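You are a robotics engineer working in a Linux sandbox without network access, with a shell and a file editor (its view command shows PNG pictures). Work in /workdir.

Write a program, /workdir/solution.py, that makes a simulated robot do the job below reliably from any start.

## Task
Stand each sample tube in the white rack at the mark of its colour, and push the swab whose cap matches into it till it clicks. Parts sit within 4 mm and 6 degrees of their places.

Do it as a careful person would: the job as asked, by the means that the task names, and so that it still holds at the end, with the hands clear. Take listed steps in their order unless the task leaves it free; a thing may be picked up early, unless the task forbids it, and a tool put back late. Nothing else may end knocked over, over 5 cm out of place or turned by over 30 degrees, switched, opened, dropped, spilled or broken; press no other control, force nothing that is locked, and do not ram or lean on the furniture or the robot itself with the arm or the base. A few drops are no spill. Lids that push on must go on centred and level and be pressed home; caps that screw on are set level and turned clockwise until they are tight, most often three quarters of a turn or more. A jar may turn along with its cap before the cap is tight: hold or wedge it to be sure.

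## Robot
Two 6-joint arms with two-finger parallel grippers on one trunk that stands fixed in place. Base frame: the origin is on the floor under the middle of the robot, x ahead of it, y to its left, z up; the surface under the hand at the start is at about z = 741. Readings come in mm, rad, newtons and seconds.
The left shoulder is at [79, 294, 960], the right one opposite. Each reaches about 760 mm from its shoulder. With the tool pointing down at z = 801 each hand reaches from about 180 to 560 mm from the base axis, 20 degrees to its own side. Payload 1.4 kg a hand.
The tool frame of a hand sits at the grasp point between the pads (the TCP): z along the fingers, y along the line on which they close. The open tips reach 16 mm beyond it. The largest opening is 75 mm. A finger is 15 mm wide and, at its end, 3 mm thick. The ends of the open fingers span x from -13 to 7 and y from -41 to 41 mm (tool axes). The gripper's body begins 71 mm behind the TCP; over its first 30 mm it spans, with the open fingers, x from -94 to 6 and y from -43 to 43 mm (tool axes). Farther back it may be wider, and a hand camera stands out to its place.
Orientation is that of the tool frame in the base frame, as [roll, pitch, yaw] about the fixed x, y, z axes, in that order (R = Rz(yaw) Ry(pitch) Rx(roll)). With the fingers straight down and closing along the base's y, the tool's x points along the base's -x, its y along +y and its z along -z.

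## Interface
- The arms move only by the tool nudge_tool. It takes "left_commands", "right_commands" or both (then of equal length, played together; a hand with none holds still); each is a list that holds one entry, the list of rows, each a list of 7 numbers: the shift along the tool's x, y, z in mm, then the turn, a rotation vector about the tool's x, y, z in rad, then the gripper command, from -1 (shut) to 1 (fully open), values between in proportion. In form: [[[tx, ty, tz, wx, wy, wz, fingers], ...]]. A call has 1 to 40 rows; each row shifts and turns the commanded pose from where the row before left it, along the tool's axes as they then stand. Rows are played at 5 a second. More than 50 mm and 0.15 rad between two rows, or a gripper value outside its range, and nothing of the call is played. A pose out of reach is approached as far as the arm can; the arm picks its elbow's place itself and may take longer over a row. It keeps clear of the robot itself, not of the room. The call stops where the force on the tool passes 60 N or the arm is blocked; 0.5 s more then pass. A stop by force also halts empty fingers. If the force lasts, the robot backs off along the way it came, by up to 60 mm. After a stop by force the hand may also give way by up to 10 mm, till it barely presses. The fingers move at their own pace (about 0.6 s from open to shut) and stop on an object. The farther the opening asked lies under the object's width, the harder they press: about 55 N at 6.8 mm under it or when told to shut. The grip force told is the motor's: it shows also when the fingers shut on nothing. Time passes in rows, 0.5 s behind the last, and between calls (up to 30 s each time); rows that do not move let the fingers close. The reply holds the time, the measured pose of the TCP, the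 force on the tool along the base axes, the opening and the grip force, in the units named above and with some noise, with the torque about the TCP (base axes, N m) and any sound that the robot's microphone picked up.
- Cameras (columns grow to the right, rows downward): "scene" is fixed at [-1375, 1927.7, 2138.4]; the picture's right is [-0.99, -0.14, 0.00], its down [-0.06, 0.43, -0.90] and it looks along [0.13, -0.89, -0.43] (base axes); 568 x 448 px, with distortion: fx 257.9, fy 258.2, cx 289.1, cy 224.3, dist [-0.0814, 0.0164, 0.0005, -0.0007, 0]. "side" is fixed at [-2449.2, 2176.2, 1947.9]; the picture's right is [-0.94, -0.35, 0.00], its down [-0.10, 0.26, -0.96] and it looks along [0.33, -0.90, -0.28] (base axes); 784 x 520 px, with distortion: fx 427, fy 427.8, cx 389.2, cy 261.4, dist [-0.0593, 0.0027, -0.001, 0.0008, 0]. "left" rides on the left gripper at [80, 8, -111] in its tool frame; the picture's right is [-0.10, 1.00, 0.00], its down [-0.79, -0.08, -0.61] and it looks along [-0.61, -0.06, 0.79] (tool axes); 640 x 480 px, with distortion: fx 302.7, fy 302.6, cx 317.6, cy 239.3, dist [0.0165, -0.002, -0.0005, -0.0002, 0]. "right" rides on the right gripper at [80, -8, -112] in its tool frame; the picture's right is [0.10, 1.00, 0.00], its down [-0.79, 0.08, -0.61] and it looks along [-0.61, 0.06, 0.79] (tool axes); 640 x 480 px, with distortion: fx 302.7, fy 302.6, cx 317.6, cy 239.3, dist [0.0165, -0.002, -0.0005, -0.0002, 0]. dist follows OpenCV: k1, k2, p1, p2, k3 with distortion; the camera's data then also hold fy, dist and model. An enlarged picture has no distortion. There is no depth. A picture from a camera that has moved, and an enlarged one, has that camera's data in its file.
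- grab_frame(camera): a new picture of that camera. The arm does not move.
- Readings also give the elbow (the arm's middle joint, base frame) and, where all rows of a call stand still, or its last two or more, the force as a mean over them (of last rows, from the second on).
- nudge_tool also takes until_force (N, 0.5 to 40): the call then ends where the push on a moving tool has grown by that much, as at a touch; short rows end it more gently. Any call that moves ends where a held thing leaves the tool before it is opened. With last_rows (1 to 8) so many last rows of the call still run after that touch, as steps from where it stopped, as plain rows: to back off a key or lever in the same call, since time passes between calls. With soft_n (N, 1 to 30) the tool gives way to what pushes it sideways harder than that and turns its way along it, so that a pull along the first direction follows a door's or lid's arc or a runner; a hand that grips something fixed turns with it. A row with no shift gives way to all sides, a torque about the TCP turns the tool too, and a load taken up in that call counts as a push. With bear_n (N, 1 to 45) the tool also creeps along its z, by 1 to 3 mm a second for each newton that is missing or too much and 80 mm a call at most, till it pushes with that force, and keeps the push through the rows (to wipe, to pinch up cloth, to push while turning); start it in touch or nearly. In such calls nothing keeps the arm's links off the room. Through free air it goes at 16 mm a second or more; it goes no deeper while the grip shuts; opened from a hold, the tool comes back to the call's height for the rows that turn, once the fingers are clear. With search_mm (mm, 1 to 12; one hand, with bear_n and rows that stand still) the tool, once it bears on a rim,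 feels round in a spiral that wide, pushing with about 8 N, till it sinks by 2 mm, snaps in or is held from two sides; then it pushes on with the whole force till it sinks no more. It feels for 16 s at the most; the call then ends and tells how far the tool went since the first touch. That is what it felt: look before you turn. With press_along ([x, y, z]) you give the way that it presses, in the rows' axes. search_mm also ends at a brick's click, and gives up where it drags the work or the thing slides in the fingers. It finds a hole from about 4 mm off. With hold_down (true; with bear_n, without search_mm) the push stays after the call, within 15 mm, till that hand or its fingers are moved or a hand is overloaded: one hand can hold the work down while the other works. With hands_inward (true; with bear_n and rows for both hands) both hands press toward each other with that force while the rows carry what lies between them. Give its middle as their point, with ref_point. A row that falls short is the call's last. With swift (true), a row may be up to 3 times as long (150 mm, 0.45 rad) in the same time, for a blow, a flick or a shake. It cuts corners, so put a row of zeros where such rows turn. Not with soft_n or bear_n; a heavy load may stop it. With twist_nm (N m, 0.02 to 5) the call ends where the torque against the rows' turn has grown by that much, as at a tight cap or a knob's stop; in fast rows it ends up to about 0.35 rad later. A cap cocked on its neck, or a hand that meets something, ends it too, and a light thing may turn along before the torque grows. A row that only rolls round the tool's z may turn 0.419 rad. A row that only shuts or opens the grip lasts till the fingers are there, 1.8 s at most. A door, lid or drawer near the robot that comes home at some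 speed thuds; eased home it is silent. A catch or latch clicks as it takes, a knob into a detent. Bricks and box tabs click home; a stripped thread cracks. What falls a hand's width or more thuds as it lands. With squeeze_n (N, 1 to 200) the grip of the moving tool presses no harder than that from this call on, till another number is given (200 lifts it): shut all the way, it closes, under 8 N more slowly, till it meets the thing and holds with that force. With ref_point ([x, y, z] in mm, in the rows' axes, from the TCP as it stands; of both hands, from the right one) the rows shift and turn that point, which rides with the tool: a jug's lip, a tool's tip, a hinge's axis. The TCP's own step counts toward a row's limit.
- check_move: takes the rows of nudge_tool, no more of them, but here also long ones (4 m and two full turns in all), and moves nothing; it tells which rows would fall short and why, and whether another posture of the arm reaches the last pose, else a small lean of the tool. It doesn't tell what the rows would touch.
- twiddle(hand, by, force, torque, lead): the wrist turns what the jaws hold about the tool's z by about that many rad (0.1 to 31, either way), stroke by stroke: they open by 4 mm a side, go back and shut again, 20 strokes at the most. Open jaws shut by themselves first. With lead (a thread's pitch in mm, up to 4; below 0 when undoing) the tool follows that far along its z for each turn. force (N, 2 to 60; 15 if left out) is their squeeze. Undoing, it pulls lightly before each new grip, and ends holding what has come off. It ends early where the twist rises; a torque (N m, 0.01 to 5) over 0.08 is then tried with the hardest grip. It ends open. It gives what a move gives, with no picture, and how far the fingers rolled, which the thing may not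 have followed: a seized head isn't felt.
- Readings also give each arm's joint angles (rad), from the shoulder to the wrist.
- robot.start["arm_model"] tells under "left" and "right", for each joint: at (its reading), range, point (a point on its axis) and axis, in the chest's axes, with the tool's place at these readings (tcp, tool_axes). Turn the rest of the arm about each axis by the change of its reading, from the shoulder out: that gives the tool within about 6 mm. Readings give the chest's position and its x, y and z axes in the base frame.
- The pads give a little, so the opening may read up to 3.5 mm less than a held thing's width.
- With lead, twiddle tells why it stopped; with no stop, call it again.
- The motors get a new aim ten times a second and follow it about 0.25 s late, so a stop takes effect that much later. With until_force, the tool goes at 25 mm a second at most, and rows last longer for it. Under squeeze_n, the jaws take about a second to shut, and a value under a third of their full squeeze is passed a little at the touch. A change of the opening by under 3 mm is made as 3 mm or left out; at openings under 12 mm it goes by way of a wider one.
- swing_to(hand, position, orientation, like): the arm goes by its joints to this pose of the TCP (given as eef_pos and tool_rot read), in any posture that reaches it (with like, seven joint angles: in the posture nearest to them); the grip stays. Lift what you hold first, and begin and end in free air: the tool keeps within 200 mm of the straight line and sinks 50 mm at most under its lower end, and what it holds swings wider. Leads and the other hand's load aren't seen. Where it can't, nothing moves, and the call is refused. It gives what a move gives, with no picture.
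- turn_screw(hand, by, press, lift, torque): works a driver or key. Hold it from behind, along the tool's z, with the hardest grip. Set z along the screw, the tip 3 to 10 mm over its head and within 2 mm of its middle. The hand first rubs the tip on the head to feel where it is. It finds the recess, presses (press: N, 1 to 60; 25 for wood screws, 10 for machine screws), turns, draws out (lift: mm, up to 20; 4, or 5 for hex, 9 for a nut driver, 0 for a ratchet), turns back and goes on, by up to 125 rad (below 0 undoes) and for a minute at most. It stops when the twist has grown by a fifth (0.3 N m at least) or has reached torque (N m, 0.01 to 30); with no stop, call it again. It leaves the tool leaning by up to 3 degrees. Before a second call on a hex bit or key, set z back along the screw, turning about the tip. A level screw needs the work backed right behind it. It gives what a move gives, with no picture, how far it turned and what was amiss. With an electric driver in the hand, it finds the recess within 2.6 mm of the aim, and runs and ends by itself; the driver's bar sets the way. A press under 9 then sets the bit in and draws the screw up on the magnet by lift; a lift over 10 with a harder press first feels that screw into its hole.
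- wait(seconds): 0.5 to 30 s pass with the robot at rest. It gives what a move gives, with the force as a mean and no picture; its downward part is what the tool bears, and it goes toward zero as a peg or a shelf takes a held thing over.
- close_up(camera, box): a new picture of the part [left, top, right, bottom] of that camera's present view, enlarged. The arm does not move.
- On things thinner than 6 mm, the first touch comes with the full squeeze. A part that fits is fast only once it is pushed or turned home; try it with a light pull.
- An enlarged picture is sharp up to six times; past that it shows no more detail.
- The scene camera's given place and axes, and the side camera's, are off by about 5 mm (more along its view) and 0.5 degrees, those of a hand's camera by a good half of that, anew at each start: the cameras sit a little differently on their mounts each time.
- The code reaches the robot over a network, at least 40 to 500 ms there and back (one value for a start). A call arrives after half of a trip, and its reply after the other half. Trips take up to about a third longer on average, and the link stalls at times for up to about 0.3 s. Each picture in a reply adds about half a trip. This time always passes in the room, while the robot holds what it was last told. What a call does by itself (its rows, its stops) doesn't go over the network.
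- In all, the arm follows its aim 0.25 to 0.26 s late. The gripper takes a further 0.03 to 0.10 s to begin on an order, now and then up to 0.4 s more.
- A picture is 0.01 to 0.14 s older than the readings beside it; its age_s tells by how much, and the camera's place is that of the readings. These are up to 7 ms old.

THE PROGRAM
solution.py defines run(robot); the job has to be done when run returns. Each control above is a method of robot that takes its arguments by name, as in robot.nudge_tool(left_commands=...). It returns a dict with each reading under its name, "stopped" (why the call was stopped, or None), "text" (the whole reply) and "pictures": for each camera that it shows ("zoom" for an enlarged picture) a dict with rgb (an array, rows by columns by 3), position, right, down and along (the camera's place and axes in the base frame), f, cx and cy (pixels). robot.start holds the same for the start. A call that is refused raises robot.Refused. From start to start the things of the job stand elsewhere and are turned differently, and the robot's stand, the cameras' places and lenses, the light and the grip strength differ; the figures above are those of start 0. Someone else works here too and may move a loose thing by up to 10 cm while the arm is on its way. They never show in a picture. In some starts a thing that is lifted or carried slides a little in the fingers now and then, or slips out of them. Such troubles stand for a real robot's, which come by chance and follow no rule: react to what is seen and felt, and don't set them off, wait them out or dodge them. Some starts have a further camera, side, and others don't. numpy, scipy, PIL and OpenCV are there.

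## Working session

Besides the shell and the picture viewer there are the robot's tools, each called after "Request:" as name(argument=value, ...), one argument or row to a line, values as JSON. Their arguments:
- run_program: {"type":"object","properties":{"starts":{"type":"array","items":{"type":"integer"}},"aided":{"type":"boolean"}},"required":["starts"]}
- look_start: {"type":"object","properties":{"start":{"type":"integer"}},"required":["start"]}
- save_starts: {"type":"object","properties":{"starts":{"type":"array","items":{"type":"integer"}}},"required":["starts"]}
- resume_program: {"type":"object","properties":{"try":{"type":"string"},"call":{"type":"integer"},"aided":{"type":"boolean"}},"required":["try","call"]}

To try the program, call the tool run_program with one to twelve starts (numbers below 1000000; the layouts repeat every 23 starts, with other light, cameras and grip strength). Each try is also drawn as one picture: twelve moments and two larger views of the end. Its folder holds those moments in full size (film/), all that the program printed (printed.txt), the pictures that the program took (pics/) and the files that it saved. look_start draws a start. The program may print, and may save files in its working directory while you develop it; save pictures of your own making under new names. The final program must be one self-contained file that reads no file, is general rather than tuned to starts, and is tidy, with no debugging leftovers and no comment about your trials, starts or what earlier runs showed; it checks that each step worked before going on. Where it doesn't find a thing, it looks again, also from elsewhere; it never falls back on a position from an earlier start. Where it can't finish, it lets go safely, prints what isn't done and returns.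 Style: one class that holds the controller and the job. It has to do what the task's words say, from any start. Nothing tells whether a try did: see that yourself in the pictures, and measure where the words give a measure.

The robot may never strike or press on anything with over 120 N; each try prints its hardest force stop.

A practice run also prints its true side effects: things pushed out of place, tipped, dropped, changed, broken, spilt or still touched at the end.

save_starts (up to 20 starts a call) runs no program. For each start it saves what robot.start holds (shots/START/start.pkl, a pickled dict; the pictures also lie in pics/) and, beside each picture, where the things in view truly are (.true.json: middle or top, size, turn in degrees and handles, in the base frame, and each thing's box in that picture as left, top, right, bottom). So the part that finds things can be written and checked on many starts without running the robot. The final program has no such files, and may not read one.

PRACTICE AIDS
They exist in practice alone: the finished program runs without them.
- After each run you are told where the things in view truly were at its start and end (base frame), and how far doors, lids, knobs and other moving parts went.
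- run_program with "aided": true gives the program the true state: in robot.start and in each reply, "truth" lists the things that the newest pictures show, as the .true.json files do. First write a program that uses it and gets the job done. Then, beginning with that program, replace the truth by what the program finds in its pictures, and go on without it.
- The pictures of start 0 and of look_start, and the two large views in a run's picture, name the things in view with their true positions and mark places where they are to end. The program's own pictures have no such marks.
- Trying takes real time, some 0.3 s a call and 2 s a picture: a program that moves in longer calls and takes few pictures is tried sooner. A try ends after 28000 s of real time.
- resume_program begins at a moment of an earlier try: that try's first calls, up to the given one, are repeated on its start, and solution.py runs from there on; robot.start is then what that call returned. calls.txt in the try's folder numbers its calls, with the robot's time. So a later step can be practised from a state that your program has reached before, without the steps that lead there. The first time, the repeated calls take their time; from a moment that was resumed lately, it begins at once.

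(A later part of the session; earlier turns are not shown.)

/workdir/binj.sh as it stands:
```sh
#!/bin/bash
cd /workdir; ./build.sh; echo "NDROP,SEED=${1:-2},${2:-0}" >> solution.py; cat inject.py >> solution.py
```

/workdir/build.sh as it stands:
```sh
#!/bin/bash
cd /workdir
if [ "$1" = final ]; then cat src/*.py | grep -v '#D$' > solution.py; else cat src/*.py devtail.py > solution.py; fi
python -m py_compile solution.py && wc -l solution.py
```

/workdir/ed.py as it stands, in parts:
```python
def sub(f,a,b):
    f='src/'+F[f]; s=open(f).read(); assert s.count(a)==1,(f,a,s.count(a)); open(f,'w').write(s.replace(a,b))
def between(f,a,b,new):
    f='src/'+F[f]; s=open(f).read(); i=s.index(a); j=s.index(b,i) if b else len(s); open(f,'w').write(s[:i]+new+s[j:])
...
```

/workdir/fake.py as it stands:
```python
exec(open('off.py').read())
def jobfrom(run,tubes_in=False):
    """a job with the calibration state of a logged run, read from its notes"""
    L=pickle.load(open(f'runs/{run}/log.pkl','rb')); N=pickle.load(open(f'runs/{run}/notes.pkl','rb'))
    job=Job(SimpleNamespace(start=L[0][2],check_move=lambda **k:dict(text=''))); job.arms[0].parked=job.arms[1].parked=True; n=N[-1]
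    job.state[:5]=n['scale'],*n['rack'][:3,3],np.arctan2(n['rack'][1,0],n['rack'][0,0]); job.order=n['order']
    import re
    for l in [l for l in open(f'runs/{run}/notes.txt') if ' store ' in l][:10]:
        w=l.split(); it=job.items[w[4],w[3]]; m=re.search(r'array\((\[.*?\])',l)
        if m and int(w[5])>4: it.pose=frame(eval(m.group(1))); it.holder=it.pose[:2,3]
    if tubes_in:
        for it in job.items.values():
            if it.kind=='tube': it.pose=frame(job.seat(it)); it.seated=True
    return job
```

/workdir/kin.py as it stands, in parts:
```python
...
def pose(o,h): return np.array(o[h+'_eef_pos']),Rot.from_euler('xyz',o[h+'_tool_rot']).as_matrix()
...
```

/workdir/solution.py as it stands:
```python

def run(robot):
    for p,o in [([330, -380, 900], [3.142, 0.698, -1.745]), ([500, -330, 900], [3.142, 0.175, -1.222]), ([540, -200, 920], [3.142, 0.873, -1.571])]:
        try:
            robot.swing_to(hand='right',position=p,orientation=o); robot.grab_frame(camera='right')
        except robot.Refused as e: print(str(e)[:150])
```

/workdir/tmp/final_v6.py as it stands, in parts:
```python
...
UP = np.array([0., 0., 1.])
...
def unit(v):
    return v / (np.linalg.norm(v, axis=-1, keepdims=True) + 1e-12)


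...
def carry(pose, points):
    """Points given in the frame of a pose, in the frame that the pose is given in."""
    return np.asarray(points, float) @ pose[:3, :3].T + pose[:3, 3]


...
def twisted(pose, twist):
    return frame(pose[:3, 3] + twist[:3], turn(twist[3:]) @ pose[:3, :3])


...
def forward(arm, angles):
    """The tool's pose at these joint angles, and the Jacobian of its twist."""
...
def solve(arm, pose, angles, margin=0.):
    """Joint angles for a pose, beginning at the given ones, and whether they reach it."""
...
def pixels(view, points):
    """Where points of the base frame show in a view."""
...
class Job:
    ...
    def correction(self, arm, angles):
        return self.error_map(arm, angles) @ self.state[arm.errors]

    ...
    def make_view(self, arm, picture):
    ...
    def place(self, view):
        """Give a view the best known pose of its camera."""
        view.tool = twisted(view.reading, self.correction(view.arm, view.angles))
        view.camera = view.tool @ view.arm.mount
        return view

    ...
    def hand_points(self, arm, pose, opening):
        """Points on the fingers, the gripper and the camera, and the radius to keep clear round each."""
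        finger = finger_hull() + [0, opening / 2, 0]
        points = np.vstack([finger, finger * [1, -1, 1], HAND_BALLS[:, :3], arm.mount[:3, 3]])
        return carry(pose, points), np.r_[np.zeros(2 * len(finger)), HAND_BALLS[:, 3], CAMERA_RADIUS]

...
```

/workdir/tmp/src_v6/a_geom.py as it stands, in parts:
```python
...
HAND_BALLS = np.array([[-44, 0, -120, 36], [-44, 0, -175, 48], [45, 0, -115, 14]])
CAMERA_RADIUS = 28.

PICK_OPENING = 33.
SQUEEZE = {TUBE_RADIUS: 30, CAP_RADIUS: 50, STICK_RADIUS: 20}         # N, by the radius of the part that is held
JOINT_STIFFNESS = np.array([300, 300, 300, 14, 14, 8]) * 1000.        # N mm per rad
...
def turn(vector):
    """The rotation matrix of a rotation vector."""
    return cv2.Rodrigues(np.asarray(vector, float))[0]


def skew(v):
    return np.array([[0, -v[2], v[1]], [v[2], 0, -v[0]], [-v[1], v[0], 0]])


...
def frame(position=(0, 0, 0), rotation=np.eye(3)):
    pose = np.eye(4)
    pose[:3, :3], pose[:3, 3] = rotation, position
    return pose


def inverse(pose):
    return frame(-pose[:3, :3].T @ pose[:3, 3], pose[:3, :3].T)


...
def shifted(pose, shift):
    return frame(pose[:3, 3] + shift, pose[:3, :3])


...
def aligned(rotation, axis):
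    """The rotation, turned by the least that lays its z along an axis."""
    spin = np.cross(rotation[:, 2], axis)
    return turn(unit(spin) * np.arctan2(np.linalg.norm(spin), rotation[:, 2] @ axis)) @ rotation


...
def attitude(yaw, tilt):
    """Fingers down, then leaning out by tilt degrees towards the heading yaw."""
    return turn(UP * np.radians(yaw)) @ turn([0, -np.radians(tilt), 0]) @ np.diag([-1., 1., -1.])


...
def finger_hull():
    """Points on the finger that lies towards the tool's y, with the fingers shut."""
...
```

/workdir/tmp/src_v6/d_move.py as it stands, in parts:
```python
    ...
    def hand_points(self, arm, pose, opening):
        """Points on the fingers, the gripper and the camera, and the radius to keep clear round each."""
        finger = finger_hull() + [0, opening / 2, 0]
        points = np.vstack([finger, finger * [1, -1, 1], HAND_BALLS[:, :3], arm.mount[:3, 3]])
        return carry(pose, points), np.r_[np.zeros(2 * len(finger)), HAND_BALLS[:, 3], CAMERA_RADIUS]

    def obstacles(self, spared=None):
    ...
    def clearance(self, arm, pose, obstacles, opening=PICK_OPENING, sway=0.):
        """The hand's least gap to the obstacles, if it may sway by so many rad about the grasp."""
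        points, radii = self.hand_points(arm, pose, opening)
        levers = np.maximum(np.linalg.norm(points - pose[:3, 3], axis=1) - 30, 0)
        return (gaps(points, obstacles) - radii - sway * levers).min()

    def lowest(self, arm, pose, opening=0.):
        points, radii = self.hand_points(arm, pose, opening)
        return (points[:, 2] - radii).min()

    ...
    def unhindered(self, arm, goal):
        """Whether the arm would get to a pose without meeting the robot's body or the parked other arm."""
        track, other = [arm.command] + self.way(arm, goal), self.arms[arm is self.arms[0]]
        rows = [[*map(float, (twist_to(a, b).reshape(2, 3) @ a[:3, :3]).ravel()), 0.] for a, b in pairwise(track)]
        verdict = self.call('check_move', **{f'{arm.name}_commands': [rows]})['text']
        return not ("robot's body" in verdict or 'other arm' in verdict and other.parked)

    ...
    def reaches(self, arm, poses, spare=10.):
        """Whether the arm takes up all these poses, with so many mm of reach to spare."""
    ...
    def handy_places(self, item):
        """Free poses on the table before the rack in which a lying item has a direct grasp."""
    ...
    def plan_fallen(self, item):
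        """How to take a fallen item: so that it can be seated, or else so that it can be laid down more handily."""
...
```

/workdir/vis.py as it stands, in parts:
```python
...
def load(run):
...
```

```bash
cd /workdir && cp tmp/final_v6.py solution.py && cat > t62.py <<'E'
import pickle,numpy as np,json,glob
exec(open('tmp/final_v6.py').read())
L=pickle.load(open('runs/027_start18/log.pkl','rb'))
J=Job.__new__(Job); vars(J).update(pickle.loads(L[-1][2]['job'])); J.reply=L[-1][2]
l,r=J.arms; q=np.array([1.21, 1.129, 1.168, 1.211, 2.054, -0.346]); TT=twisted(forward(l,q)[0],J.correction(l,q))
W=carry(TT,[-44,0,-166]); a=unit(np.cross(np.cross(W-l.shoulder,UP),TT[:3,2])); ims=[]
for f in sorted(glob.glob('runs/030_start18/pics/*right.json'))[:2]:
    pic=json.load(open(f)); im=cv2.imread(f[:-4]+'png'); pic['rgb']=im; pic.setdefault('f',pic.get('fx'))
    v=J.make_view(r,pic); v.angles=solve(r,v.reading,r.zero)[0]; J.place(v)
    im=np.uint8(255*(cv2.resize(im,None,fx=1.3,fy=1.3,interpolation=cv2.INTER_CUBIC)/255)**0.6)
    P,R=J.hand_points(l,TT,29); P=np.vstack([P[R>0],W+65*a]); R=np.r_[R[R>0],42]
    for p,rad in zip(P,R):
        d=unit(p-v.camera[:3,3]); e=unit(np.cross(d,UP)); g=np.cross(d,e); t=np.linspace(0,6.3,40)[:,None]
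        cv2.polylines(im,[np.int32(1.3*pixels(v,p+rad*(np.cos(t)*e+np.sin(t)*g)))],False,(0,0,255) if rad==42 else (0,255,0),1)
    ims.append(im[::-1,::-1])
cv2.imwrite('tmp/s.png',np.hstack(ims))
E
python t62.py
```

```text
(no output)
```

View /workdir/tmp/s.png

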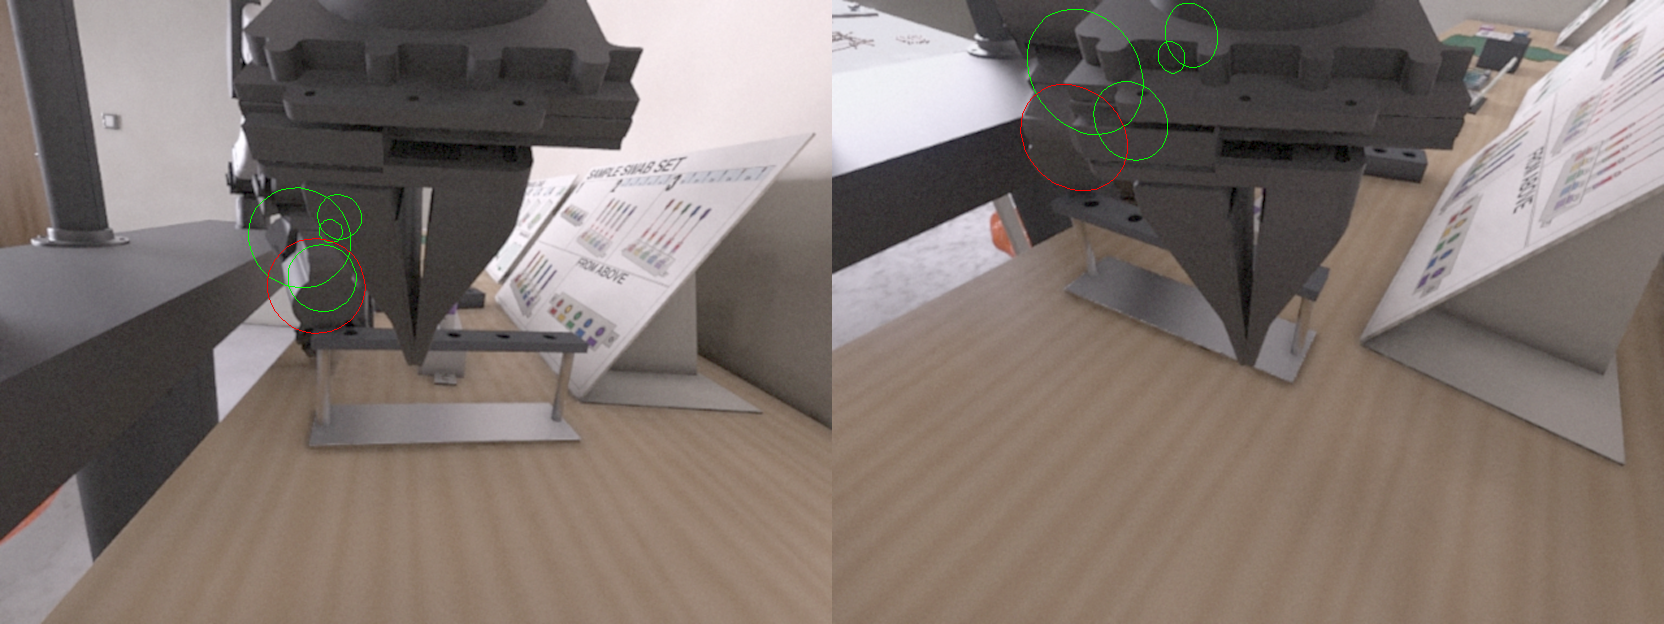

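```bash
cd /workdir && cat ed.py && python - <<'E'
from ed import *
sub('a','''CAMERA_RADIUS = 28.
''','''CAMERA_RADIUS = 28.
# The wrist's last two axes cross at this point of the tool's frame; a motor stands out from it, away from the arm.
WRIST, MOTOR_OFFSET, MOTOR_RADIUS = (-44., 0., -166.), 66., 44.
''')
sub('d','''        """Points on the fingers, the gripper and the camera, and the radius to keep clear round each."""
        finger = finger_hull() + [0, opening / 2, 0]
        points = np.vstack([finger, finger * [1, -1, 1], HAND_BALLS[:, :3], arm.mount[:3, 3]])
        return carry(pose, points), np.r_[np.zeros(2 * len(finger)), HAND_BALLS[:, 3], CAMERA_RADIUS]
''','''        """Points on the fingers, the gripper, the camera and the wrist, and the radius to keep clear round each."""
        finger, wrist = finger_hull() + [0, opening / 2, 0], carry(pose, WRIST)
        points = carry(pose, np.vstack([finger, finger * [1, -1, 1], HAND_BALLS[:, :3], arm.mount[:3, 3]]))
        motor = wrist + MOTOR_OFFSET * unit(skew(pose[:3, 2]) @ skew(UP) @ (wrist - arm.shoulder))
        radii = np.r_[np.zeros(2 * len(finger)), HAND_BALLS[:, 3], CAMERA_RADIUS, MOTOR_RADIUS]
        return np.vstack([points, motor]), radii
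''')
E
grep -n "def low_grasps" -A28 src/*.py | cut -d- -f3- | head -40; ls t5*.py; grep -l plan_fallen t*.py; nproc
```

```text
def sub(f,a,b):
    f='src/'+F[f]; s=open(f).read(); assert s.count(a)==1,(f,a,s.count(a)); open(f,'w').write(s.replace(a,b))
def between(f,a,b,new):
    f='src/'+F[f]; s=open(f).read(); i=s.index(a); j=s.index(b,i) if b else len(s); open(f,'w').write(s[:i]+new+s[j:])
import os
F={n[0]:n for n in os.listdir('src') if n.endswith('.py')}
src/d_move.py:252:    def low_grasps(self, item, pose, tilts, holds, least, sway=0.1):
        """The ways in reach to hold a fallen item in the fingertips, at least so far clear of all else, best first."""
        obstacles, level = np.vstack([self.obstacles(item), self.leaflet(item, pose)]), unit(np.cross(UP, pose[:3, 2]))
        pose, ways = frame(pose[:3, 3], np.c_[np.cross(level, pose[:3, 2]), level, pose[:3, 2]]), []
        for tilt, (depth, radius), spin in product(tilts, holds, range(0, 360, 15)):
            grip = frame([-1, 0, 10], attitude(0, tilt).T) @ frame(UP * depth * self.scale)
            tool = pose @ frame(rotation=turn(UP * np.radians(spin))) @ inverse(grip)
            for play in (13, 7) if tool[2, 2] < -0.5 else ():
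                opening = 2 * radius * self.scale + play
                short = max(self.table - self.lowest(self.arms[0], tool, opening), 0) / -tool[2, 2]
                gap = min(self.clearance(self.arms[0], tool @ frame(-UP * back), obstacles, width, sway)
                          for back, width in ((0, 0), (0, opening), (42, opening)))
                if short < 4.5 and gap > least:
                    cost = 15 * tool[2, 2] - min(gap, 7) - 0.35 * play + 0.7 * short + 0.03 * depth
                    cost += 0.7 * (item.radius - radius) + item.failures * self.chance.uniform(0, 2)
                    ways.append(dict(grip=shifted(grip, UP * short), tool=tool @ frame(-UP * short), opening=opening,
                                     depth=depth * self.scale, radius=radius, cost=cost))
                    ways[-1].update(info=(tilt, depth, spin, play, round(gap, 1)))  #D
        for way in sorted(ways, key=lambda way: way['cost']):
            approach = way['tool'] @ frame(-48 * UP)
            for arm in sorted(self.arms, key=lambda arm: np.linalg.norm(arm.shoulder - pose[:3, 3])):
                if self.reaches(arm, [approach, way['tool']]) and self.unhindered(arm, approach):
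                    yield SimpleNamespace(arm=arm, via=None, **way)

    def direct_grasp(self, item, pose, least):
        """A way to take a fallen item from which it can be turned upright and seated, or None."""
        plans = (plan for tilt in (31, 42, 53, 58, 63)
                 for plan in self.low_grasps(item, pose, [tilt], item.holds[:1], least))
        return next((plan for plan in plans if self.seating(plan.arm, item, plan.grip, [8])), None)
t5.py
t34.py
t39.py
2
```

```bash
cd /workdir && python - <<'E'
from ed import *
between('d','''        for tilt, (depth, radius), spin in product(tilts, holds, range(0, 360, 15)):''','''    def direct_grasp''','''        for tilt, (depth, radius), spin in product(tilts, holds, range(0, 360, 15)):
            grip = frame([-1, 0, 10], attitude(0, tilt).T) @ frame(UP * depth * self.scale)
            tool = pose @ frame(rotation=turn(UP * np.radians(spin))) @ inverse(grip)
            for arm, play in product(self.arms, (13, 7)) if tool[2, 2] < -0.5 else ():
                opening = 2 * radius * self.scale + play
                short = max(self.table - self.lowest(arm, tool, opening), 0) / -tool[2, 2]
                gap = min(self.clearance(arm, tool @ frame(-UP * back), obstacles, width, sway)
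                          for back, width in ((0, 0), (0, opening), (42, opening)))
                if short < 4.5 and gap > least:
                    cost = 15 * tool[2, 2] - min(gap, 7) - 0.35 * play + 0.7 * short + 0.03 * depth
                    cost += 0.7 * (item.radius - radius) + 0.001 * np.linalg.norm(arm.shoulder - pose[:3, 3])
                    ways.append(SimpleNamespace(arm=arm, grip=shifted(grip, UP * short), tool=tool @ frame(-UP * short),
                                                opening=opening, depth=depth * self.scale, radius=radius, via=None,
                                                cost=cost + item.failures * self.chance.uniform(0, 2)))
                    ways[-1].info = (tilt, depth, spin, play, round(gap, 1))  #D
        for way in sorted(ways, key=lambda way: way.cost):
            approach = way.tool @ frame(-48 * UP)
            if self.reaches(way.arm, [approach, way.tool]) and self.unhindered(way.arm, approach):
                yield way

''')
E
cat t39.py; ./build.sh final; python lint.py
```

```text
exec(open('fake.py').read())
job=jobfrom('020_start57',True); it=job.items['swab','red']
it.pose=frame([457,6,job.table+8],aligned(np.eye(3),unit(np.array([-0.82,-0.57,0.05]))))
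t=time.time(); p=job.plan_fallen(it); print(time.time()-t,p and (p.arm.name,p.info,p.via[:3,2:].T))
job=jobfrom('019_start93',True); it=job.items['swab','purple']
it.pose=frame([431,-155,job.table+8],aligned(np.eye(3),unit(np.array([-0.93,-0.36,0.05]))))
t=time.time(); p=job.plan_fallen(it); print(time.time()-t,p and (p.arm.name,p.info,p.via[:3,2:].T))
rng=np.random.default_rng(1)
for n in (77,72,78,74):
    job=jobfrom(f'015_start{n}',True); res=[]; t=time.time()
    for k in range(12):
        it=job.items['swab','yellow']; keep=it.pose
        while True:
            it.pose=job.rack@frame([rng.uniform(-100,70),rng.uniform(-250,150),(it.radius-40)*job.scale],lying(rng.uniform(0,6.3),0.05))
            if gaps(carry(it.pose,np.outer(np.linspace(0,-it.length,9),UP)),job.obstacles(it)).min()>9: break
        p=job.plan_fallen(it); res.append('NONE'+str((inverse(job.rack)@it.pose)[:2,2:].T.round(1).tolist()) if p is None else ('D' if p.via is None else 'V')+str(p.info[0])+'/'+str(p.info[1])+':'+str(round(min(p.info[-1],9)))); it.pose=keep
    print(n,round(time.time()-t),*res)
1302 solution.py
undefined set() unused imports set() unused consts set()
unread attrs set()
```

```bash
cd /workdir && cat fake.py; cat > t63.py <<'E'
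exec(open('fake.py').read())
job=jobfrom('027_start18',True); it=job.items['swab','yellow']
it.pose=frame([288,20,job.table+8],aligned(np.eye(3),unit(np.array([-0.12,-0.99,0.05]))))
t=time.time(); p=job.plan_fallen(it); print(time.time()-t,p and (p.arm.name,p.info,None if p.via is None else p.via[:3,2:].T.tolist()))
for r in ['027_start18']+[d[5:] for d in sorted(glob.glob('runs/020_*'))]:
    job=jobfrom(r,True); out=[]
    for kind in KINDS:
        it=job.items[kind,'yellow']
        for MOTOR_RADIUS,MOTOR_OFFSET in ((0,0),(44,66)):
            t=time.time(); ps=list(islice(job.handy_places(it),6))
            out.append(f"{kind} {[round(np.degrees(np.arctan2(*(inverse(job.rack)@p)[1::-1,2]))) for p in ps]} {time.time()-t:.0f}s |")
    print(r,*out,flush=True)
E
timeout 570 python t63.py
```

```text
exec(open('off.py').read())
def jobfrom(run,tubes_in=False):
    """a job with the calibration state of a logged run, read from its notes"""
    L=pickle.load(open(f'runs/{run}/log.pkl','rb')); N=pickle.load(open(f'runs/{run}/notes.pkl','rb'))
    job=Job(SimpleNamespace(start=L[0][2],check_move=lambda **k:dict(text=''))); job.arms[0].parked=job.arms[1].parked=True; n=N[-1]
    job.state[:5]=n['scale'],*n['rack'][:3,3],np.arctan2(n['rack'][1,0],n['rack'][0,0]); job.order=n['order']
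    import re
    for l in [l for l in open(f'runs/{run}/notes.txt') if ' store ' in l][:10]:
        w=l.split(); it=job.items[w[4],w[3]]; m=re.search(r'array\((\[.*?\])',l)
        if m and int(w[5])>4: it.pose=frame(eval(m.group(1))); it.holder=it.pose[:2,3]
    if tubes_in:
        for it in job.items.values():
            if it.kind=='tube': it.pose=frame(job.seat(it)); it.seated=True
    return job
5.812681436538696 ('left', (90, 8, 0, 13, np.float64(41.8)), [[-0.6209357341988923, -0.7838614762793759, 6.123233995736765e-17], [261.88331429347903, 22.216166493422218, 741.4847932929079]])
027_start18 tube [-90, -125, -125, -125, 125, 125] 5s | tube [-125, -125, -125, 125, 125, -145] 5s | swab [-90, -125, -125, -125, 125, 125] 4s | swab [-125, -125, -125, 125, 125, -145] 4s |
020_start100 tube [80, 80, -90, 70, -125, -125] 6s | tube [80, 80, 70, -125, 125, 125] 6s | swab [80, 80, -90, -125, -125, 125] 7s | swab [80, 80, -125, 125, 125, -145] 7s |
020_start101 tube [-80, 80, 80, 80, -90, 90] 2s | tube [80, 80, 80, 90, 90, 70] 4s | swab [80, 80, -90, 90, 90, 70] 4s | swab [80, 80, 90, 90, 70, -125] 4s |
020_start102 tube [-90, -125, -125, 125, -145, -145] 6s | tube [-125, -125, 125, -145, -145, -145] 5s | swab [-90, -125, -125, 125, -145, -145] 5s | swab [-125, -125, 125, -145, -145, -145] 6s |
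020_start103 tube [80, 90, 70, -125, -125, -125] 7s | tube [80, 90, 70, -125, -125, -125] 6s | swab [80, 80, 90, 70, -125, -125] 7s | swab [80, 80, 90, 70, -125, -125] 7s |
020_start57 tube [80, 90, 70, -125, -125, -125] 7s | tube [80, 90, 70, -125, -125, -125] 6s | swab [-80, 80, 80, 90, 70, -125] 7s | swab [80, 80, 90, 70, -125, -125] 7s |
020_start69 tube [-80, 80, -90, -90, 90, 90] 4s | tube [80, -90, 90, 90, 70, -125] 5s | swab [-80, 80, 80, -90, -90, 90] 3s | swab [80, 80, -90, 90, 90, 70] 5s |
020_start95 tube [90, 90] 8s | tube [90, 90] 8s | swab [90] 6s | swab [90] 6s |
020_start96 tube [-80, -90, -90, -125, -125, -125] 6s | tube [-80, -90, -90, -125, -125, -125] 6s | swab [-80, -80, 80, -90, -90, -125] 6s | swab [-80, -80, 80, -90, -125, -125] 6s |
020_start97 tube [-125, 125, 125, 125, -145, -145] 6s | tube [125, 125, 125, -145, -145, 145] 6s | swab [-125, 125, 125, 125, -145, -145] 6s | swab [125, 125, 125, -145, -145, 145] 6s |
020_start98 tube [90, 70, -125, -125, 125, 125] 7s | tube [90, 70, -125, -125, 125, 125] 6s | swab [90, 70, -125, -125, 125, 125] 7s | swab [90, 70, -125, -125, 125, 125] 6s |
020_start99 tube [80, 80, -125, -125, -125, 125] 7s | tube [80, 80, -125, -125, 125, 125] 6s | swab [80, -125, -125, -125, 125, 125] 7s | swab [80, -125, -125, 125, 125, 125] 6s |
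```

```bash
cd /workdir && ./binj.sh 3 7 && cat inject.py && cat drops.py
```

```text
1359 solution.py

# ---- injected drops
_N0=Job.nudge; _INJ={}
def _nudge(self, arm, rows, **options):
    if not _INJ:
        rng=np.random.default_rng(int(abs(self.robot.start['left_eef_pos'][0]*10+self.robot.start['pictures']['left']['f']*100))+SEED)
        keys=list(self.items); chosen=list(rng.permutation(5)[:NDROP])+list(5+rng.permutation(5)[:NDROP])
        for i,k in enumerate(keys): _INJ[k]=rng.uniform(0.1,1) if i in chosen else None
    item=arm.held; key=item and (item.kind,item.colour)
    if item and _INJ[key] is not None and arm.opening==0 and self.holds(arm):
        if not hasattr(item,'left'): item.left=_INJ[key]*(170+np.linalg.norm((self.seat(item)-arm.source[:3,3])[:2]))
        for i,row in enumerate(rows):
            item.left-=np.linalg.norm(row[:3])
            if item.left<0:
                _INJ[key]=None; g=(self.width(arm)+5)/37.5-1
                cmd=[[*map(float,r),-1. if j<i else g] for j,r in enumerate(rows)]
                self.reply=self.call('nudge_tool',**{f'{arm.name}_commands':[cmd]},**options); ok=not self.reply['stopped'] and 'stopped in row' not in self.reply['text']
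                item.last=self.reading(arm)[:2,3]
                self.reply=self.call('nudge_tool',**{f'{arm.name}_commands':[[[0.]*6+[-1.]]*4]})
                note('DROP',item.name,self.reading(arm)[:3,3],i,len(rows))
                return ok
    return _N0(self,arm,rows,**options)
Job.nudge=_nudge
Job.press_home=lambda self,swab: True
import sys,glob,re
for d in sorted(sum((glob.glob(f'runs/{a}*') for a in sys.argv[1:]),[])):
    T=open(d+'/notes.txt').read().split('\n'); cur=None; out=[]
    def flush():
        if cur: print(d[5:],cur,'|',' '.join(out[:int(26)]),'...' if len(out)>26 else '')
    def vec(l): return [[float(x) for x in m.replace(',',' ').split()] for m in re.findall(r'\[([-\d\., ]+)\]',l)]
    last=None
    for l in T:
        w=l.split()
        if len(w)<4: continue
        c=w[0][1:]
        if w[2] in('DROP','LOST') and cur!=w[3]+' '+w[4]: flush(); cur=w[3]+' '+w[4]; out=[]
        if not cur: continue
        if w[2]=='DROP': out.append(f'{c}:drop'+str([round(x) for x in vec(l)[0]]).replace(' ',''))
        if w[2]=='store' and cur in l and 'array' in l: v=vec(l); last=f'@{w[5]}'+(str([round(x) for x in v[0]])+str([round(x,1) for x in v[1]])).replace(' ','')
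        if w[2] in('PICK','PRESS') and cur not in l: flush(); cur=None; continue
        if w[2] in('PICK','TROUBLE','LOST') and last: out.append(last); last=None
        if w[2]=='PICK': out.append(f'{c}:'+('V' if 'array' in l else 'D')+w[5][0]+(l[l.rindex(' (',0,len(l)):].replace('np.float64','').replace(' ','') if l.endswith(')') else w[6]))
        if w[2]=='TROUBLE': out.append(f'{c}:!'+w[3]+(w[4] if w[3] in('no','not','at') else ''))
        if w[2]=='LOST': out.append('L')
    flush()
```

Request:
run_program(
  starts=[35,36,37,38,40,41],
)

```text
start 35: the program ran to its end; ended at 1087 s after 699 calls; force stops 0; side effects: tube blue on the floor; picture: runs/031_start35/film.png
truly, at the start (base frame, mm): red banded tube middle [471.0, 179.0, 786.0], turned -88.0 degrees; yellow banded tube middle [342.0, 173.0, 786.0], turned -88.0 degrees; green banded tube middle [513.0, 180.0, 786.0], turned -88.0 degrees; blue banded tube middle [385.0, 175.0, 786.0], turned -88.0 degrees; purple banded tube middle [428.0, 177.0, 786.0], turned -88.0 degrees; red capped swab middle [455.0, -238.0, 794.0], turned -67.0 degrees; yellow capped swab middle [574.0, -187.0, 794.0], turned -67.0 degrees; green capped swab middle [495.0, -221.0, 794.0], turned -67.0 degrees; blue capped swab middle [416.0, -255.0, 794.0], turned -67.0 degrees; purple capped swab middle [534.0, -204.0, 794.0], turned -67.0 degrees; label card middle [393.0, 451.0, 765.0], turned -94.0 degrees; label block middle [408.0, 450.0, 750.0], turned -94.0 degrees; teal swab middle [535.0, 449.0, 749.0], turned -4.0 degrees; teal swab middle [537.0, 472.0, 749.0], turned -4.0 degrees; teal swab middle [533.0, 426.0, 749.0], turned -4.0 degrees; teal swab middle [538.0, 495.0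, 749.0], turned -4.0 degrees
truly, at the end (base frame, mm): red banded tube middle [478.0, 46.0, 787.0], turned -79.0 degrees; yellow banded tube middle [474.0, 0.0, 787.0], turned -79.0 degrees; green banded tube middle [471.0, -46.0, 787.0], turned 76.0 degrees; purple banded tube middle [465.0, -137.0, 787.0], turned -109.0 degrees; red capped swab middle [478.0, 46.0, 807.0], turned -50.0 degrees; yellow capped swab middle [474.0, 0.0, 807.0], turned -71.0 degrees; green capped swab middle [471.0, -46.0, 807.0], turned -51.0 degrees; blue capped swab middle [416.0, -254.0, 794.0], turned -67.0 degrees; purple capped swab middle [465.0, -137.0, 806.0], turned -78.0 degrees; label card middle [393.0, 451.0, 765.0], turned -94.0 degrees; label block middle [408.0, 450.0, 750.0], turned -94.0 degrees; swab stand middle [495.0, -221.0, 778.0], turned -67.0 degrees; grey tube block middle [430.0, 176.0, 750.0], turned -88.0 degrees; teal swab middle [529.0, 356.0, 749.0], turned -4.0 degrees; teal swab middle [530.0, 380.0, 749.0], turned -4.0 degrees; oil stained swab middle [532.0, 403.0, 749.0], turned -4.0 degrees
Not done: the blue tube is not in its place.
Not done: the blue swab is not in its place.
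done: 8 troubles 7 lost 6

start 36: the program ran to its end; ended at 1543 s after 1108 calls; force stops 0; side effects: none; picture: runs/031_start36/film.png
truly, at the start (base frame, mm): red banded tube middle [489.0, 377.0, 778.0], turned -69.0 degrees; yellow banded tube middle [378.0, 333.0, 778.0], turned -69.0 degrees; green banded tube middle [526.0, 391.0, 778.0], turned -69.0 degrees; blue banded tube middle [415.0, 348.0, 778.0], turned -69.0 degrees; purple banded tube middle [452.0, 362.0, 778.0], turned -69.0 degrees; red capped swab middle [549.0, -57.0, 786.0], turned -53.0 degrees; yellow capped swab middle [644.0, 14.0, 786.0], turned -53.0 degrees; green capped swab middle [580.0, -33.0, 786.0], turned -53.0 degrees; blue capped swab middle [517.0, -81.0, 786.0], turned -53.0 degrees; purple capped swab middle [612.0, -9.0, 786.0], turned -53.0 degrees; grey tube block middle [452.0, 362.0, 745.0], turned -69.0 degrees; teal swab middle [509.0, 543.0, 747.0], turned 4.0 degrees; label card middle [361.0, 620.0, 761.0], turned -86.0 degrees; teal swab middle [507.0, 567.0, 747.0], turned 4.0 degrees; label block middle [376.0, 621.0, 746.0], turned -86.0 degrees; sample swab leaflet middle [709.0, 289.0, 856.0], turned -80.0 degrees
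truly, at the end (base frame, mm): red banded tube middle [502.0, 224.0, 779.0], turned 19.0 degrees; yellow banded tube middle [506.0, 182.0, 779.0], turned 145.0 degrees; green banded tube middle [509.0, 139.0, 779.0], turned -84.0 degrees; blue banded tube middle [512.0, 97.0, 779.0], turned -72.0 degrees; purple banded tube middle [516.0, 55.0, 779.0], turned 166.0 degrees; red capped swab middle [502.0, 224.0, 798.0], turned -57.0 degrees; yellow capped swab middle [505.0, 182.0, 798.0], turned -1.0 degrees; green capped swab middle [509.0, 140.0, 798.0], turned 162.0 degrees; blue capped swab middle [512.0, 98.0, 798.0], turned -44.0 degrees; purple capped swab middle [516.0, 55.0, 798.0], turned -65.0 degrees; grey tube block middle [456.0, 363.0, 745.0], turned -69.0 degrees; label card middle [361.0, 620.0, 761.0], turned -86.0 degrees; label block middle [376.0, 621.0, 746.0], turned -86.0 degrees; teal swab middle [509.0, 543.0, 747.0], turned 4.0 degrees; teal swab middle [507.0, 567.0, 747.0], turned 4.0 degrees; oil stained swab middle [505.0, 591.0, 747.0], turned 4.0 degrees
done: 10 troubles 14 lost 6

start 37: the program ran to its end; ended at 1232 s after 776 calls; force stops 0; side effects: tube green on the floor; picture: runs/031_start37/film.png
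truly, at the start (base frame, mm): red banded tube middle [324.0, 174.0, 785.0], turned -12.0 degrees; yellow banded tube middle [297.0, 43.0, 785.0], turned -12.0 degrees; green banded tube middle [333.0, 218.0, 785.0], turned -12.0 degrees; blue banded tube middle [306.0, 87.0, 785.0], turned -12.0 degrees; purple banded tube middle [315.0, 131.0, 785.0], turned -12.0 degrees; red capped swab middle [546.0, -157.0, 794.0], turned -36.0 degrees; yellow capped swab middle [625.0, -49.0, 794.0], turned -36.0 degrees; green capped swab middle [573.0, -121.0, 794.0], turned -36.0 degrees; blue capped swab middle [520.0, -193.0, 794.0], turned -36.0 degrees; purple capped swab middle [599.0, -85.0, 794.0], turned -36.0 degrees; grey tube block middle [315.0, 131.0, 748.0], turned -12.0 degrees; sample swab leaflet middle [567.0, 239.0, 873.0], turned -37.0 degrees; swab stand middle [573.0, -121.0, 777.0], turned -36.0 degrees; swab rest middle [123.0, 387.0, 739.0], turned -41.0 degrees; label block middle [28.0, 301.0, 747.0], turned -41.0 degrees
truly, at the end (base frame, mm): red banded tube middle [388.0, 115.0, 786.0], turned 38.0 degrees; yellow banded tube middle [307.0, 57.0, 812.0], turned -12.0 degrees; green banded tube middle [169.0, -601.0, 1.0], turned -92.0 degrees; blue banded tube middle [497.0, 21.0, 786.0], turned 28.0 degrees; purple banded tube middle [533.0, -10.0, 786.0], turned -26.0 degrees; red capped swab middle [388.0, 115.0, 807.0], turned -61.0 degrees; yellow capped swab middle [626.0, -48.0, 794.0], turned -36.0 degrees; green capped swab middle [573.0, -120.0, 794.0], turned -36.0 degrees; blue capped swab middle [497.0, 21.0, 807.0], turned -5.0 degrees; purple capped swab middle [533.0, -10.0, 807.0], turned -12.0 degrees; swab rest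 middle [123.0, 387.0, 739.0], turned -41.0 degrees; grey tube block middle [315.0, 131.0, 748.0], turned -12.0 degrees; label block middle [28.0, 301.0, 747.0], turned -41.0 degrees; sample swab leaflet middle [567.0, 239.0, 873.0], turned -37.0 degrees; travel case leaflet middle [124.0, 716.0, 873.0], turned -41.0 degrees; swab stand middle [573.0, -120.0, 777.0], turned -36.0 degrees
Not done: the yellow tube is not in its place.
Not done: the green tube is not in its place.
Not done: the yellow swab is not in its place.
Not done: the green swab is not in its place.
done: 6 troubles 8 lost 5

start 38: the program ran to its end; ended at 2412 s after 1832 calls; force stops 0; side effects: none; picture: runs/031_start38/film.png
truly, at the start (base frame, mm): red banded tube middle [380.0, 305.0, 790.0], turned -120.0 degrees; yellow banded tube middle [272.0, 367.0, 790.0], turned -120.0 degrees; green banded tube middle [417.0, 285.0, 790.0], turned -120.0 degrees; blue banded tube middle [308.0, 346.0, 790.0], turned -120.0 degrees; purple banded tube middle [344.0, 326.0, 790.0], turned -120.0 degrees; red capped swab middle [367.0, -189.0, 798.0], turned -69.0 degrees; yellow capped swab middle [483.0, -144.0, 798.0], turned -69.0 degrees; green capped swab middle [405.0, -174.0, 798.0], turned -69.0 degrees; blue capped swab middle [328.0, -204.0, 798.0], turned -69.0 degrees; purple capped swab middle [444.0, -159.0, 798.0], turned -69.0 degrees; grey tube block middle [344.0, 326.0, 755.0], turned -120.0 degrees; swab stand middle [405.0, -174.0, 782.0], turned -69.0 degrees; teal swab middle [412.0, 478.0, 755.0], turned 4.0 degrees; teal swab middle [411.0, 501.0, 755.0], turned 4.0 degrees; sample swab leaflet middle [635.0, 157.0, 871.0], turned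 -76.0 degrees; oil stained swab middle [409.0, 525.0, 755.0], turned 4.0 degrees
truly, at the end (base frame, mm): red banded tube middle [405.0, 162.0, 791.0], turned -122.0 degrees; yellow banded tube middle [408.0, 118.0, 791.0], turned 19.0 degrees; green banded tube middle [411.0, 74.0, 791.0], turned -108.0 degrees; blue banded tube middle [414.0, 29.0, 791.0], turned -114.0 degrees; purple banded tube middle [335.0, 97.0, 748.0], turned 114.0 degrees; red capped swab middle [405.0, 162.0, 810.0], turned 34.0 degrees; yellow capped swab middle [408.0, 118.0, 810.0], turned -36.0 degrees; green capped swab middle [411.0, 74.0, 810.0], turned -162.0 degrees; blue capped swab middle [414.0, 29.0, 810.0], turned -72.0 degrees; purple capped swab middle [445.0, -158.0, 798.0], turned -69.0 degrees; grey tube block middle [348.0, 325.0, 755.0], turned -119.0 degrees; label card middle [264.0, 554.0, 771.0], turned -86.0 degrees; teal swab middle [412.0, 478.0, 755.0], turned 4.0 degrees; label block middle [279.0, 555.0, 755.0], turned -86.0 degrees; teal swab middle [411.0, 501.0, 755.0], turned 4.0 degrees; oil stained swab middle [409.0, 525.0, 755.0], turned 4.0 degrees
Not done: the purple tube is not in its place.
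Not done: the purple swab is not in its place.
done: 8 troubles 30 lost 6

start 40: the program ran to its end; ended at 1303 s after 933 calls; force stops 0; side effects: sample swab blue on the floor; picture: runs/031_start40/film.png
truly, at the start (base frame, mm): red banded tube middle [471.0, 169.0, 778.0], turned -98.0 degrees; yellow banded tube middle [352.0, 187.0, 778.0], turned -98.0 degrees; green banded tube middle [510.0, 163.0, 778.0], turned -98.0 degrees; blue banded tube middle [392.0, 181.0, 778.0], turned -98.0 degrees; purple banded tube middle [431.0, 175.0, 778.0], turned -98.0 degrees; red capped swab middle [293.0, -241.0, 786.0], turned -89.0 degrees; yellow capped swab middle [413.0, -238.0, 786.0], turned -89.0 degrees; green capped swab middle [333.0, -240.0, 786.0], turned -89.0 degrees; blue capped swab middle [253.0, -241.0, 786.0], turned -89.0 degrees; purple capped swab middle [373.0, -239.0, 786.0], turned -89.0 degrees; swab stand middle [333.0, -240.0, 771.0], turned -89.0 degrees; grey tube block middle [431.0, 175.0, 744.0], turned -98.0 degrees; teal swab middle [448.0, 371.0, 746.0], turned -2.0 degrees; sample swab leaflet middle [643.0, -123.0, 856.0], turned -108.0 degrees; teal swab middle [449.0, 396.0, 746.0], turned -2.0 degrees; label card middle [309.0, 467.0, 761.0], turned -92.0 degrees
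truly, at the end (base frame, mm): red banded tube middle [405.0, 58.0, 779.0], turned -77.0 degrees; yellow banded tube middle [404.0, 16.0, 779.0], turned -48.0 degrees; green banded tube middle [455.0, -47.0, 738.0], turned -176.0 degrees; blue banded tube middle [401.0, -69.0, 779.0], turned -92.0 degrees; purple banded tube middle [399.0, -113.0, 779.0], turned -105.0 degrees; red capped swab middle [405.0, 59.0, 798.0], turned -92.0 degrees; yellow capped swab middle [404.0, 17.0, 798.0], turned -78.0 degrees; green capped swab middle [336.0, -238.0, 786.0], turned -88.0 degrees; purple capped swab middle [399.0, -113.0, 798.0], turned -75.0 degrees; label card middle [309.0, 467.0, 761.0], turned -92.0 degrees; label block middle [324.0, 466.0, 745.0], turned -92.0 degrees; swab stand middle [336.0, -238.0, 771.0], turned -88.0 degrees; teal swab middle [448.0, 371.0, 746.0], turned -2.0 degrees; teal swab middle [449.0, 396.0, 746.0], turned -2.0 degrees; oil stained swab middle [450.0, 421.0, 746.0], turned -2.0 degrees; teal swab middle [450.0, 447.0, 746.0], turned -2.0 degrees
Not done: the green tube is not in its place.
Not done: the green swab is not in its place.
Not done: the blue swab is not in its place.
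done: 7 troubles 7 lost 6

start 41: the program ran to its end; ended at 3231 s after 2975 calls; force stops 0; side effects: tube purple on the floor; picture: runs/031_start41/film.png
truly, at the start (base frame, mm): red banded tube middle [442.0, 237.0, 789.0], turned -75.0 degrees; yellow banded tube middle [311.0, 201.0, 789.0], turned -75.0 degrees; green banded tube middle [486.0, 249.0, 789.0], turned -75.0 degrees; blue banded tube middle [355.0, 213.0, 789.0], turned -75.0 degrees; purple banded tube middle [398.0, 225.0, 789.0], turned -75.0 degrees; red capped swab middle [332.0, -194.0, 798.0], turned -87.0 degrees; yellow capped swab middle [468.0, -187.0, 798.0], turned -87.0 degrees; green capped swab middle [378.0, -192.0, 798.0], turned -87.0 degrees; blue capped swab middle [287.0, -197.0, 798.0], turned -87.0 degrees; purple capped swab middle [423.0, -189.0, 798.0], turned -87.0 degrees; grey tube block middle [398.0, 225.0, 751.0], turned -75.0 degrees; swab stand middle [378.0, -192.0, 780.0], turned -87.0 degrees; teal swab middle [468.0, 433.0, 751.0], turned -5.0 degrees; teal swab middle [470.0, 458.0, 751.0], turned -5.0 degrees; sample swab leaflet middle [652.0, 76.0, 878.0], turned -94.0 degrees; oil stained swab middle [473.0, 482.0, 751.0], turned -5.0 degrees
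truly, at the end (base frame, mm): red banded tube middle [413.0, 133.0, 790.0], turned -77.0 degrees; yellow banded tube middle [408.0, 86.0, 790.0], turned -62.0 degrees; green banded tube middle [404.0, 37.0, 790.0], turned -86.0 degrees; blue banded tube middle [399.0, -12.0, 790.0], turned -29.0 degrees; purple banded tube middle [783.0, -119.0, 4.0], turned 179.0 degrees; red capped swab middle [366.0, 80.0, 746.0], turned -4.0 degrees; yellow capped swab middle [340.0, -54.0, 746.0], turned 168.0 degrees; blue capped swab middle [399.0, -12.0, 811.0], turned -98.0 degrees; purple capped swab middle [426.0, -189.0, 798.0], turned -87.0 degrees; label card middle [335.0, 535.0, 765.0], turned -95.0 degrees; label block middle [350.0, 533.0, 750.0], turned -95.0 degrees; grey tube block middle [399.0, 224.0, 751.0], turned -74.0 degrees; swab stand middle [380.0, -191.0, 780.0], turned -87.0 degrees; swab rest middle [475.0, 507.0, 743.0], turned -95.0 degrees
Not done: the purple tube is not in its place.
Not done: the red swab is not in its place.
Not done: the yellow swab is not in its place.
Not done: the green swab is not in its place.
Not done: the purple swab is not in its place.
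done: 5 troubles 17 lost 6
```

```bash
cd /workdir && python drops.py 031 | cut -c1-620
```

```text
031_start35 blue tube | 83:drop[470,-88,943] 85:!finish L 
031_start35 purple tube | 160:drop[433,177,938] 160:!finish L @32[437,174,827][-0.0,0.0,1.0] 176:Dl43 
031_start35 green tube | 245:drop[474,-43,943] 246:!finish L @29[639,-112,744][-0.1,-1.0,0.0] 292:Vr(90,45,45,7,(5.7)) 314:Dr(63,13,345,13,(37.9)) 
031_start35 green swab | 399:drop[494,-222,969] 399:!finish L @24[474,-215,845][-0.7,0.1,0.7] 423:Dl(31,8,60,13,(12.9)) 440:!finish L 444:Dr(31,8,300,13,(8.6)) 447:!notthere @29[535,-436,737][-0.9,0.3,-0.0] 489:Vr(-75,8,180,13,(97.7)) 511:Dr(53,8,15,7,(7.1)) 
031_start35 purple swab | 562:drop[423,-142,942] 562:!finish L @22[544,-205,843][-0.0,-0.0,1.0] 570:Dr25 
031_start36 yellow tube | 63:drop[505,179,866] 63:!finish L @51[623,210,736][0.4,-0.9,0.0] 99:Vl(-105,30,180,13,(7.8)) 122:Dl(53,13,15,13,(14.5)) 
031_start36 purple tube | 197:drop[511,48,929] 199:!finish L @15[542,289,822][0.0,-0.0,1.0] 244:Dl25 249:!notthere @16[516,194,824][0.0,-0.0,1.0] 266:Dl25 269:!notthere @14[516,196,825][0.0,-0.0,1.0] 286:Dl25 289:!notthere 
031_start36 red tube | 307:drop[504,223,929] 308:!finish L @53[554,267,746][0.2,-1.0,-0.0] 347:Vl(120,77,0,13,(7.3)) 351:!elsewhere 384:Vl(120,77,15,13,(10.5)) 388:!elsewhere 421:Vl(105,77,0,13,(1.3)) 443:Dl(63,13,15,13,(9.0)) 
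031_start36 red swab | 588:drop[374,227,930] 588:!finish L @47[460,133,733][-0.1,1.0,-0.1] 624:Vl(-90,62,165,13,(5.6)) 671:Vl(-90,8,180,13,(49.8)) 717:Vl(-90,8,180,13,(49.9)) 763:Vl(90,8,0,13,(30.9)) 784:Dr(58,8,345,7,(6.6)) 813:!plug 823:!plug 831:!plug 
031_start36 green swab | 867:drop[379,154,930] 867:!finish L @35[409,101,734][-0.7,0.7,-0.1] 905:Vl(-90,8,180,13,(15.9)) 926:Dl(58,8,0,13,(20.8)) 
031_start36 yellow swab | 971:drop[645,12,963] 971:!finish L @22[643,18,836][0.0,0.0,1.0] 983:Dl61 
031_start37 green tube | 44:drop[462,50,951] 45:!finish L 
031_start37 blue tube | 192:drop[499,20,880] 192:!finish L @31[531,14,782][1.0,-0.1,0.0] 241:Vl(90,45,345,13,(-1.8)) 265:Dr(53,13,15,13,(8.0)) 283:!finish L @33[454,-157,747][-0.2,-1.0,0.0] 293:Dr(42,13,0,13,(6.6)) 
031_start37 yellow tube | 339:drop[422,87,955] 340:!finish L 
031_start37 red swab | 442:drop[344,61,954] @6[332,109,832][-0.0,0.0,1.0] 442:!finish L @22[367,67,744][-0.4,0.9,-0.0] 469:Vr(-90,46,180,13,(14.9)) 489:Dr(63,8,0,13,(10.0)) 518:!plug 
031_start38 yellow tube | 43:drop[413,118,958] 44:!finish L @52[266,129,747][-0.7,-0.7,0.0] 111:Vl(-90,13,180,13,(32.8)) 133:Dl(53,13,0,13,(13.9)) 
031_start38 blue tube | 176:drop[413,32,940] 178:!finish L @19[415,16,799][-0.6,0.5,0.6] 188:Dr(42,13,0,13,(6.4)) 192:!elsewhere 230:Vl(90,13,0,13,(3.8)) 252:Dl(63,13,0,13,(17.3)) 
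031_start38 purple tube | 296:drop[411,-13,937] 298:!finish L @10[440,228,834][0.0,0.0,1.0] 343:Dl25 348:!notthere 
031_start38 red swab | 562:drop[311,112,938] @3[441,229,834][0.0,0.0,1.0] 562:!finish L @37[345,31,742][-0.1,1.0,-0.1] 616:Vr(90,8,0,13,(12.8)) 637:Dl(53,8,345,7,(21.2)) 649:!nohold @30[316,96,747][0.0,1.0,-0.1] 661:Dl(58,8,345,7,(23.8)) 671:!nohold @38[361,101,747][-0.3,1.0,-0.0] 725:Vr(90,8,345,13,(2.9)) 746:Dl(53,8,345,13,(18.1)) 760:!nohold @27[318,93,746][0.1,1.0,-0.1] 772:Dl(63,8,345,7,(15.1)) 782:!nohold @31[330,93,748][0.0,1.0,-0.1] 794:Dl(58,8,345,7,(8.2)) 805:!nohold @27[326,82,746][0.0,1.0,-0.0] 865:Vr(90,8,0,13,(24.2)) 887:Dl(42,8,0,13,(14.4)) 
031_start38 green swab | 944:drop[355,47,944] 944:!finish L @22[376,-11,746][-0.3,0.9,0.0] 1006:Vr(-75,62,180,13,(4.8)) 1028:Dl(53,8,15,13,(12.7)) 
031_start38 yellow swab | 1176:drop[333,81,944] 1176:!finish L @24[382,28,747][0.0,1.0,-0.0] 1230:Vl(-90,62,165,13,(1.6)) 1253:Dl(53,8,345,13,(20.2)) 1257:!elsewhere 1261:Dl(53,8,315,7,(26.7)) 1271:!nohold @33[378,69,746][0.1,1.0,-0.0] 1325:Vl(-90,62,165,7,(7.3)) 1346:Dl(53,8,345,7,(18.1)) 1350:!elsewhere 1411:!noplan 1459:!noplan 1502:!noplan 1542:Vl(-105,8,180,13,(29.5)) @22[288,319,748][0.7,-0.7,0.0] 1619:!noplan @20[288,320,745][0.8,-0.6,-0.2] 1687:Vl(105,62,0,7,(-2.2)) 1707:Dl(58,8,15,7,(26.8)) 1711:!notthere @15[271,300,753][0.9,-0.5,-0.1] 1772:Vl(90,8,0,13,(16.8)) 1794:Dl(53,8,0,13,(9.1)) 
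031_start40 yellow tube | 46:drop[399,1,934] 47:!finish L @30[462,128,737][0.9,-0.3,-0.0] 206:!noplan @15[458,131,743][0.9,-0.3,-0.0] 364:Vr(105,13,15,7,(-2.1)) 386:Dr(63,13,345,13,(20.5)) 
031_start40 red tube | 479:drop[404,46,933] 480:!finish L @15[438,66,825][0.0,-0.0,1.0] 490:Dl25 
031_start40 green tube | 533:drop[402,-42,935] 534:!finish L 
031_start40 blue swab | 617:drop[354,-70,931] 617:!finish L 
031_start40 purple swab | 722:drop[374,-237,957] 722:!finish L @15[368,-232,838][0.0,-0.0,1.0] 730:Dr25 
031_start40 yellow swab | 776:drop[417,-234,957] 776:!finish L @25[406,-230,837][-0.0,-0.0,1.0] 784:Dr25 
031_start41 yellow tube | 46:drop[403,70,965] 47:!finish L @21[302,202,838][-0.0,0.0,1.0] 58:Dl25 
031_start41 blue tube | 96:drop[356,206,961] 96:!finish L @38[187,532,739][-1.0,-0.2,-0.0] 139:Dl(53,13,0,13,(278.5)) 
031_start41 purple tube | 192:drop[388,-78,965] 194:!finish L 
031_start41 red swab | 365:drop[349,69,953] 365:!finish L @50[351,146,742][0.1,1.0,-0.0] 620:!noplan @19[351,145,742][0.1,1.0,-0.0] 864:!noplan @21[347,147,748][0.1,1.0,-0.0] 1168:!noplan 
031_start41 green swab | 1185:drop[364,26,955] 1185:!finish L @13[323,126,751][0.2,-1.0,-0.1] 1381:!noplan 
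031_start41 yellow swab | 1448:drop[357,44,953] @4[319,132,750][-0.0,-1.0,0.0] 1448:!finish L @12[761,204,757][1.0,-0.1,-0.0] 1740:!noplan @1[326,-68,845][0.2,1.0,0.0] 1992:!noplan 2171:!noplan 2398:!noplan 2592:!noplan 2770:!noplan 2973:!noplan 
```

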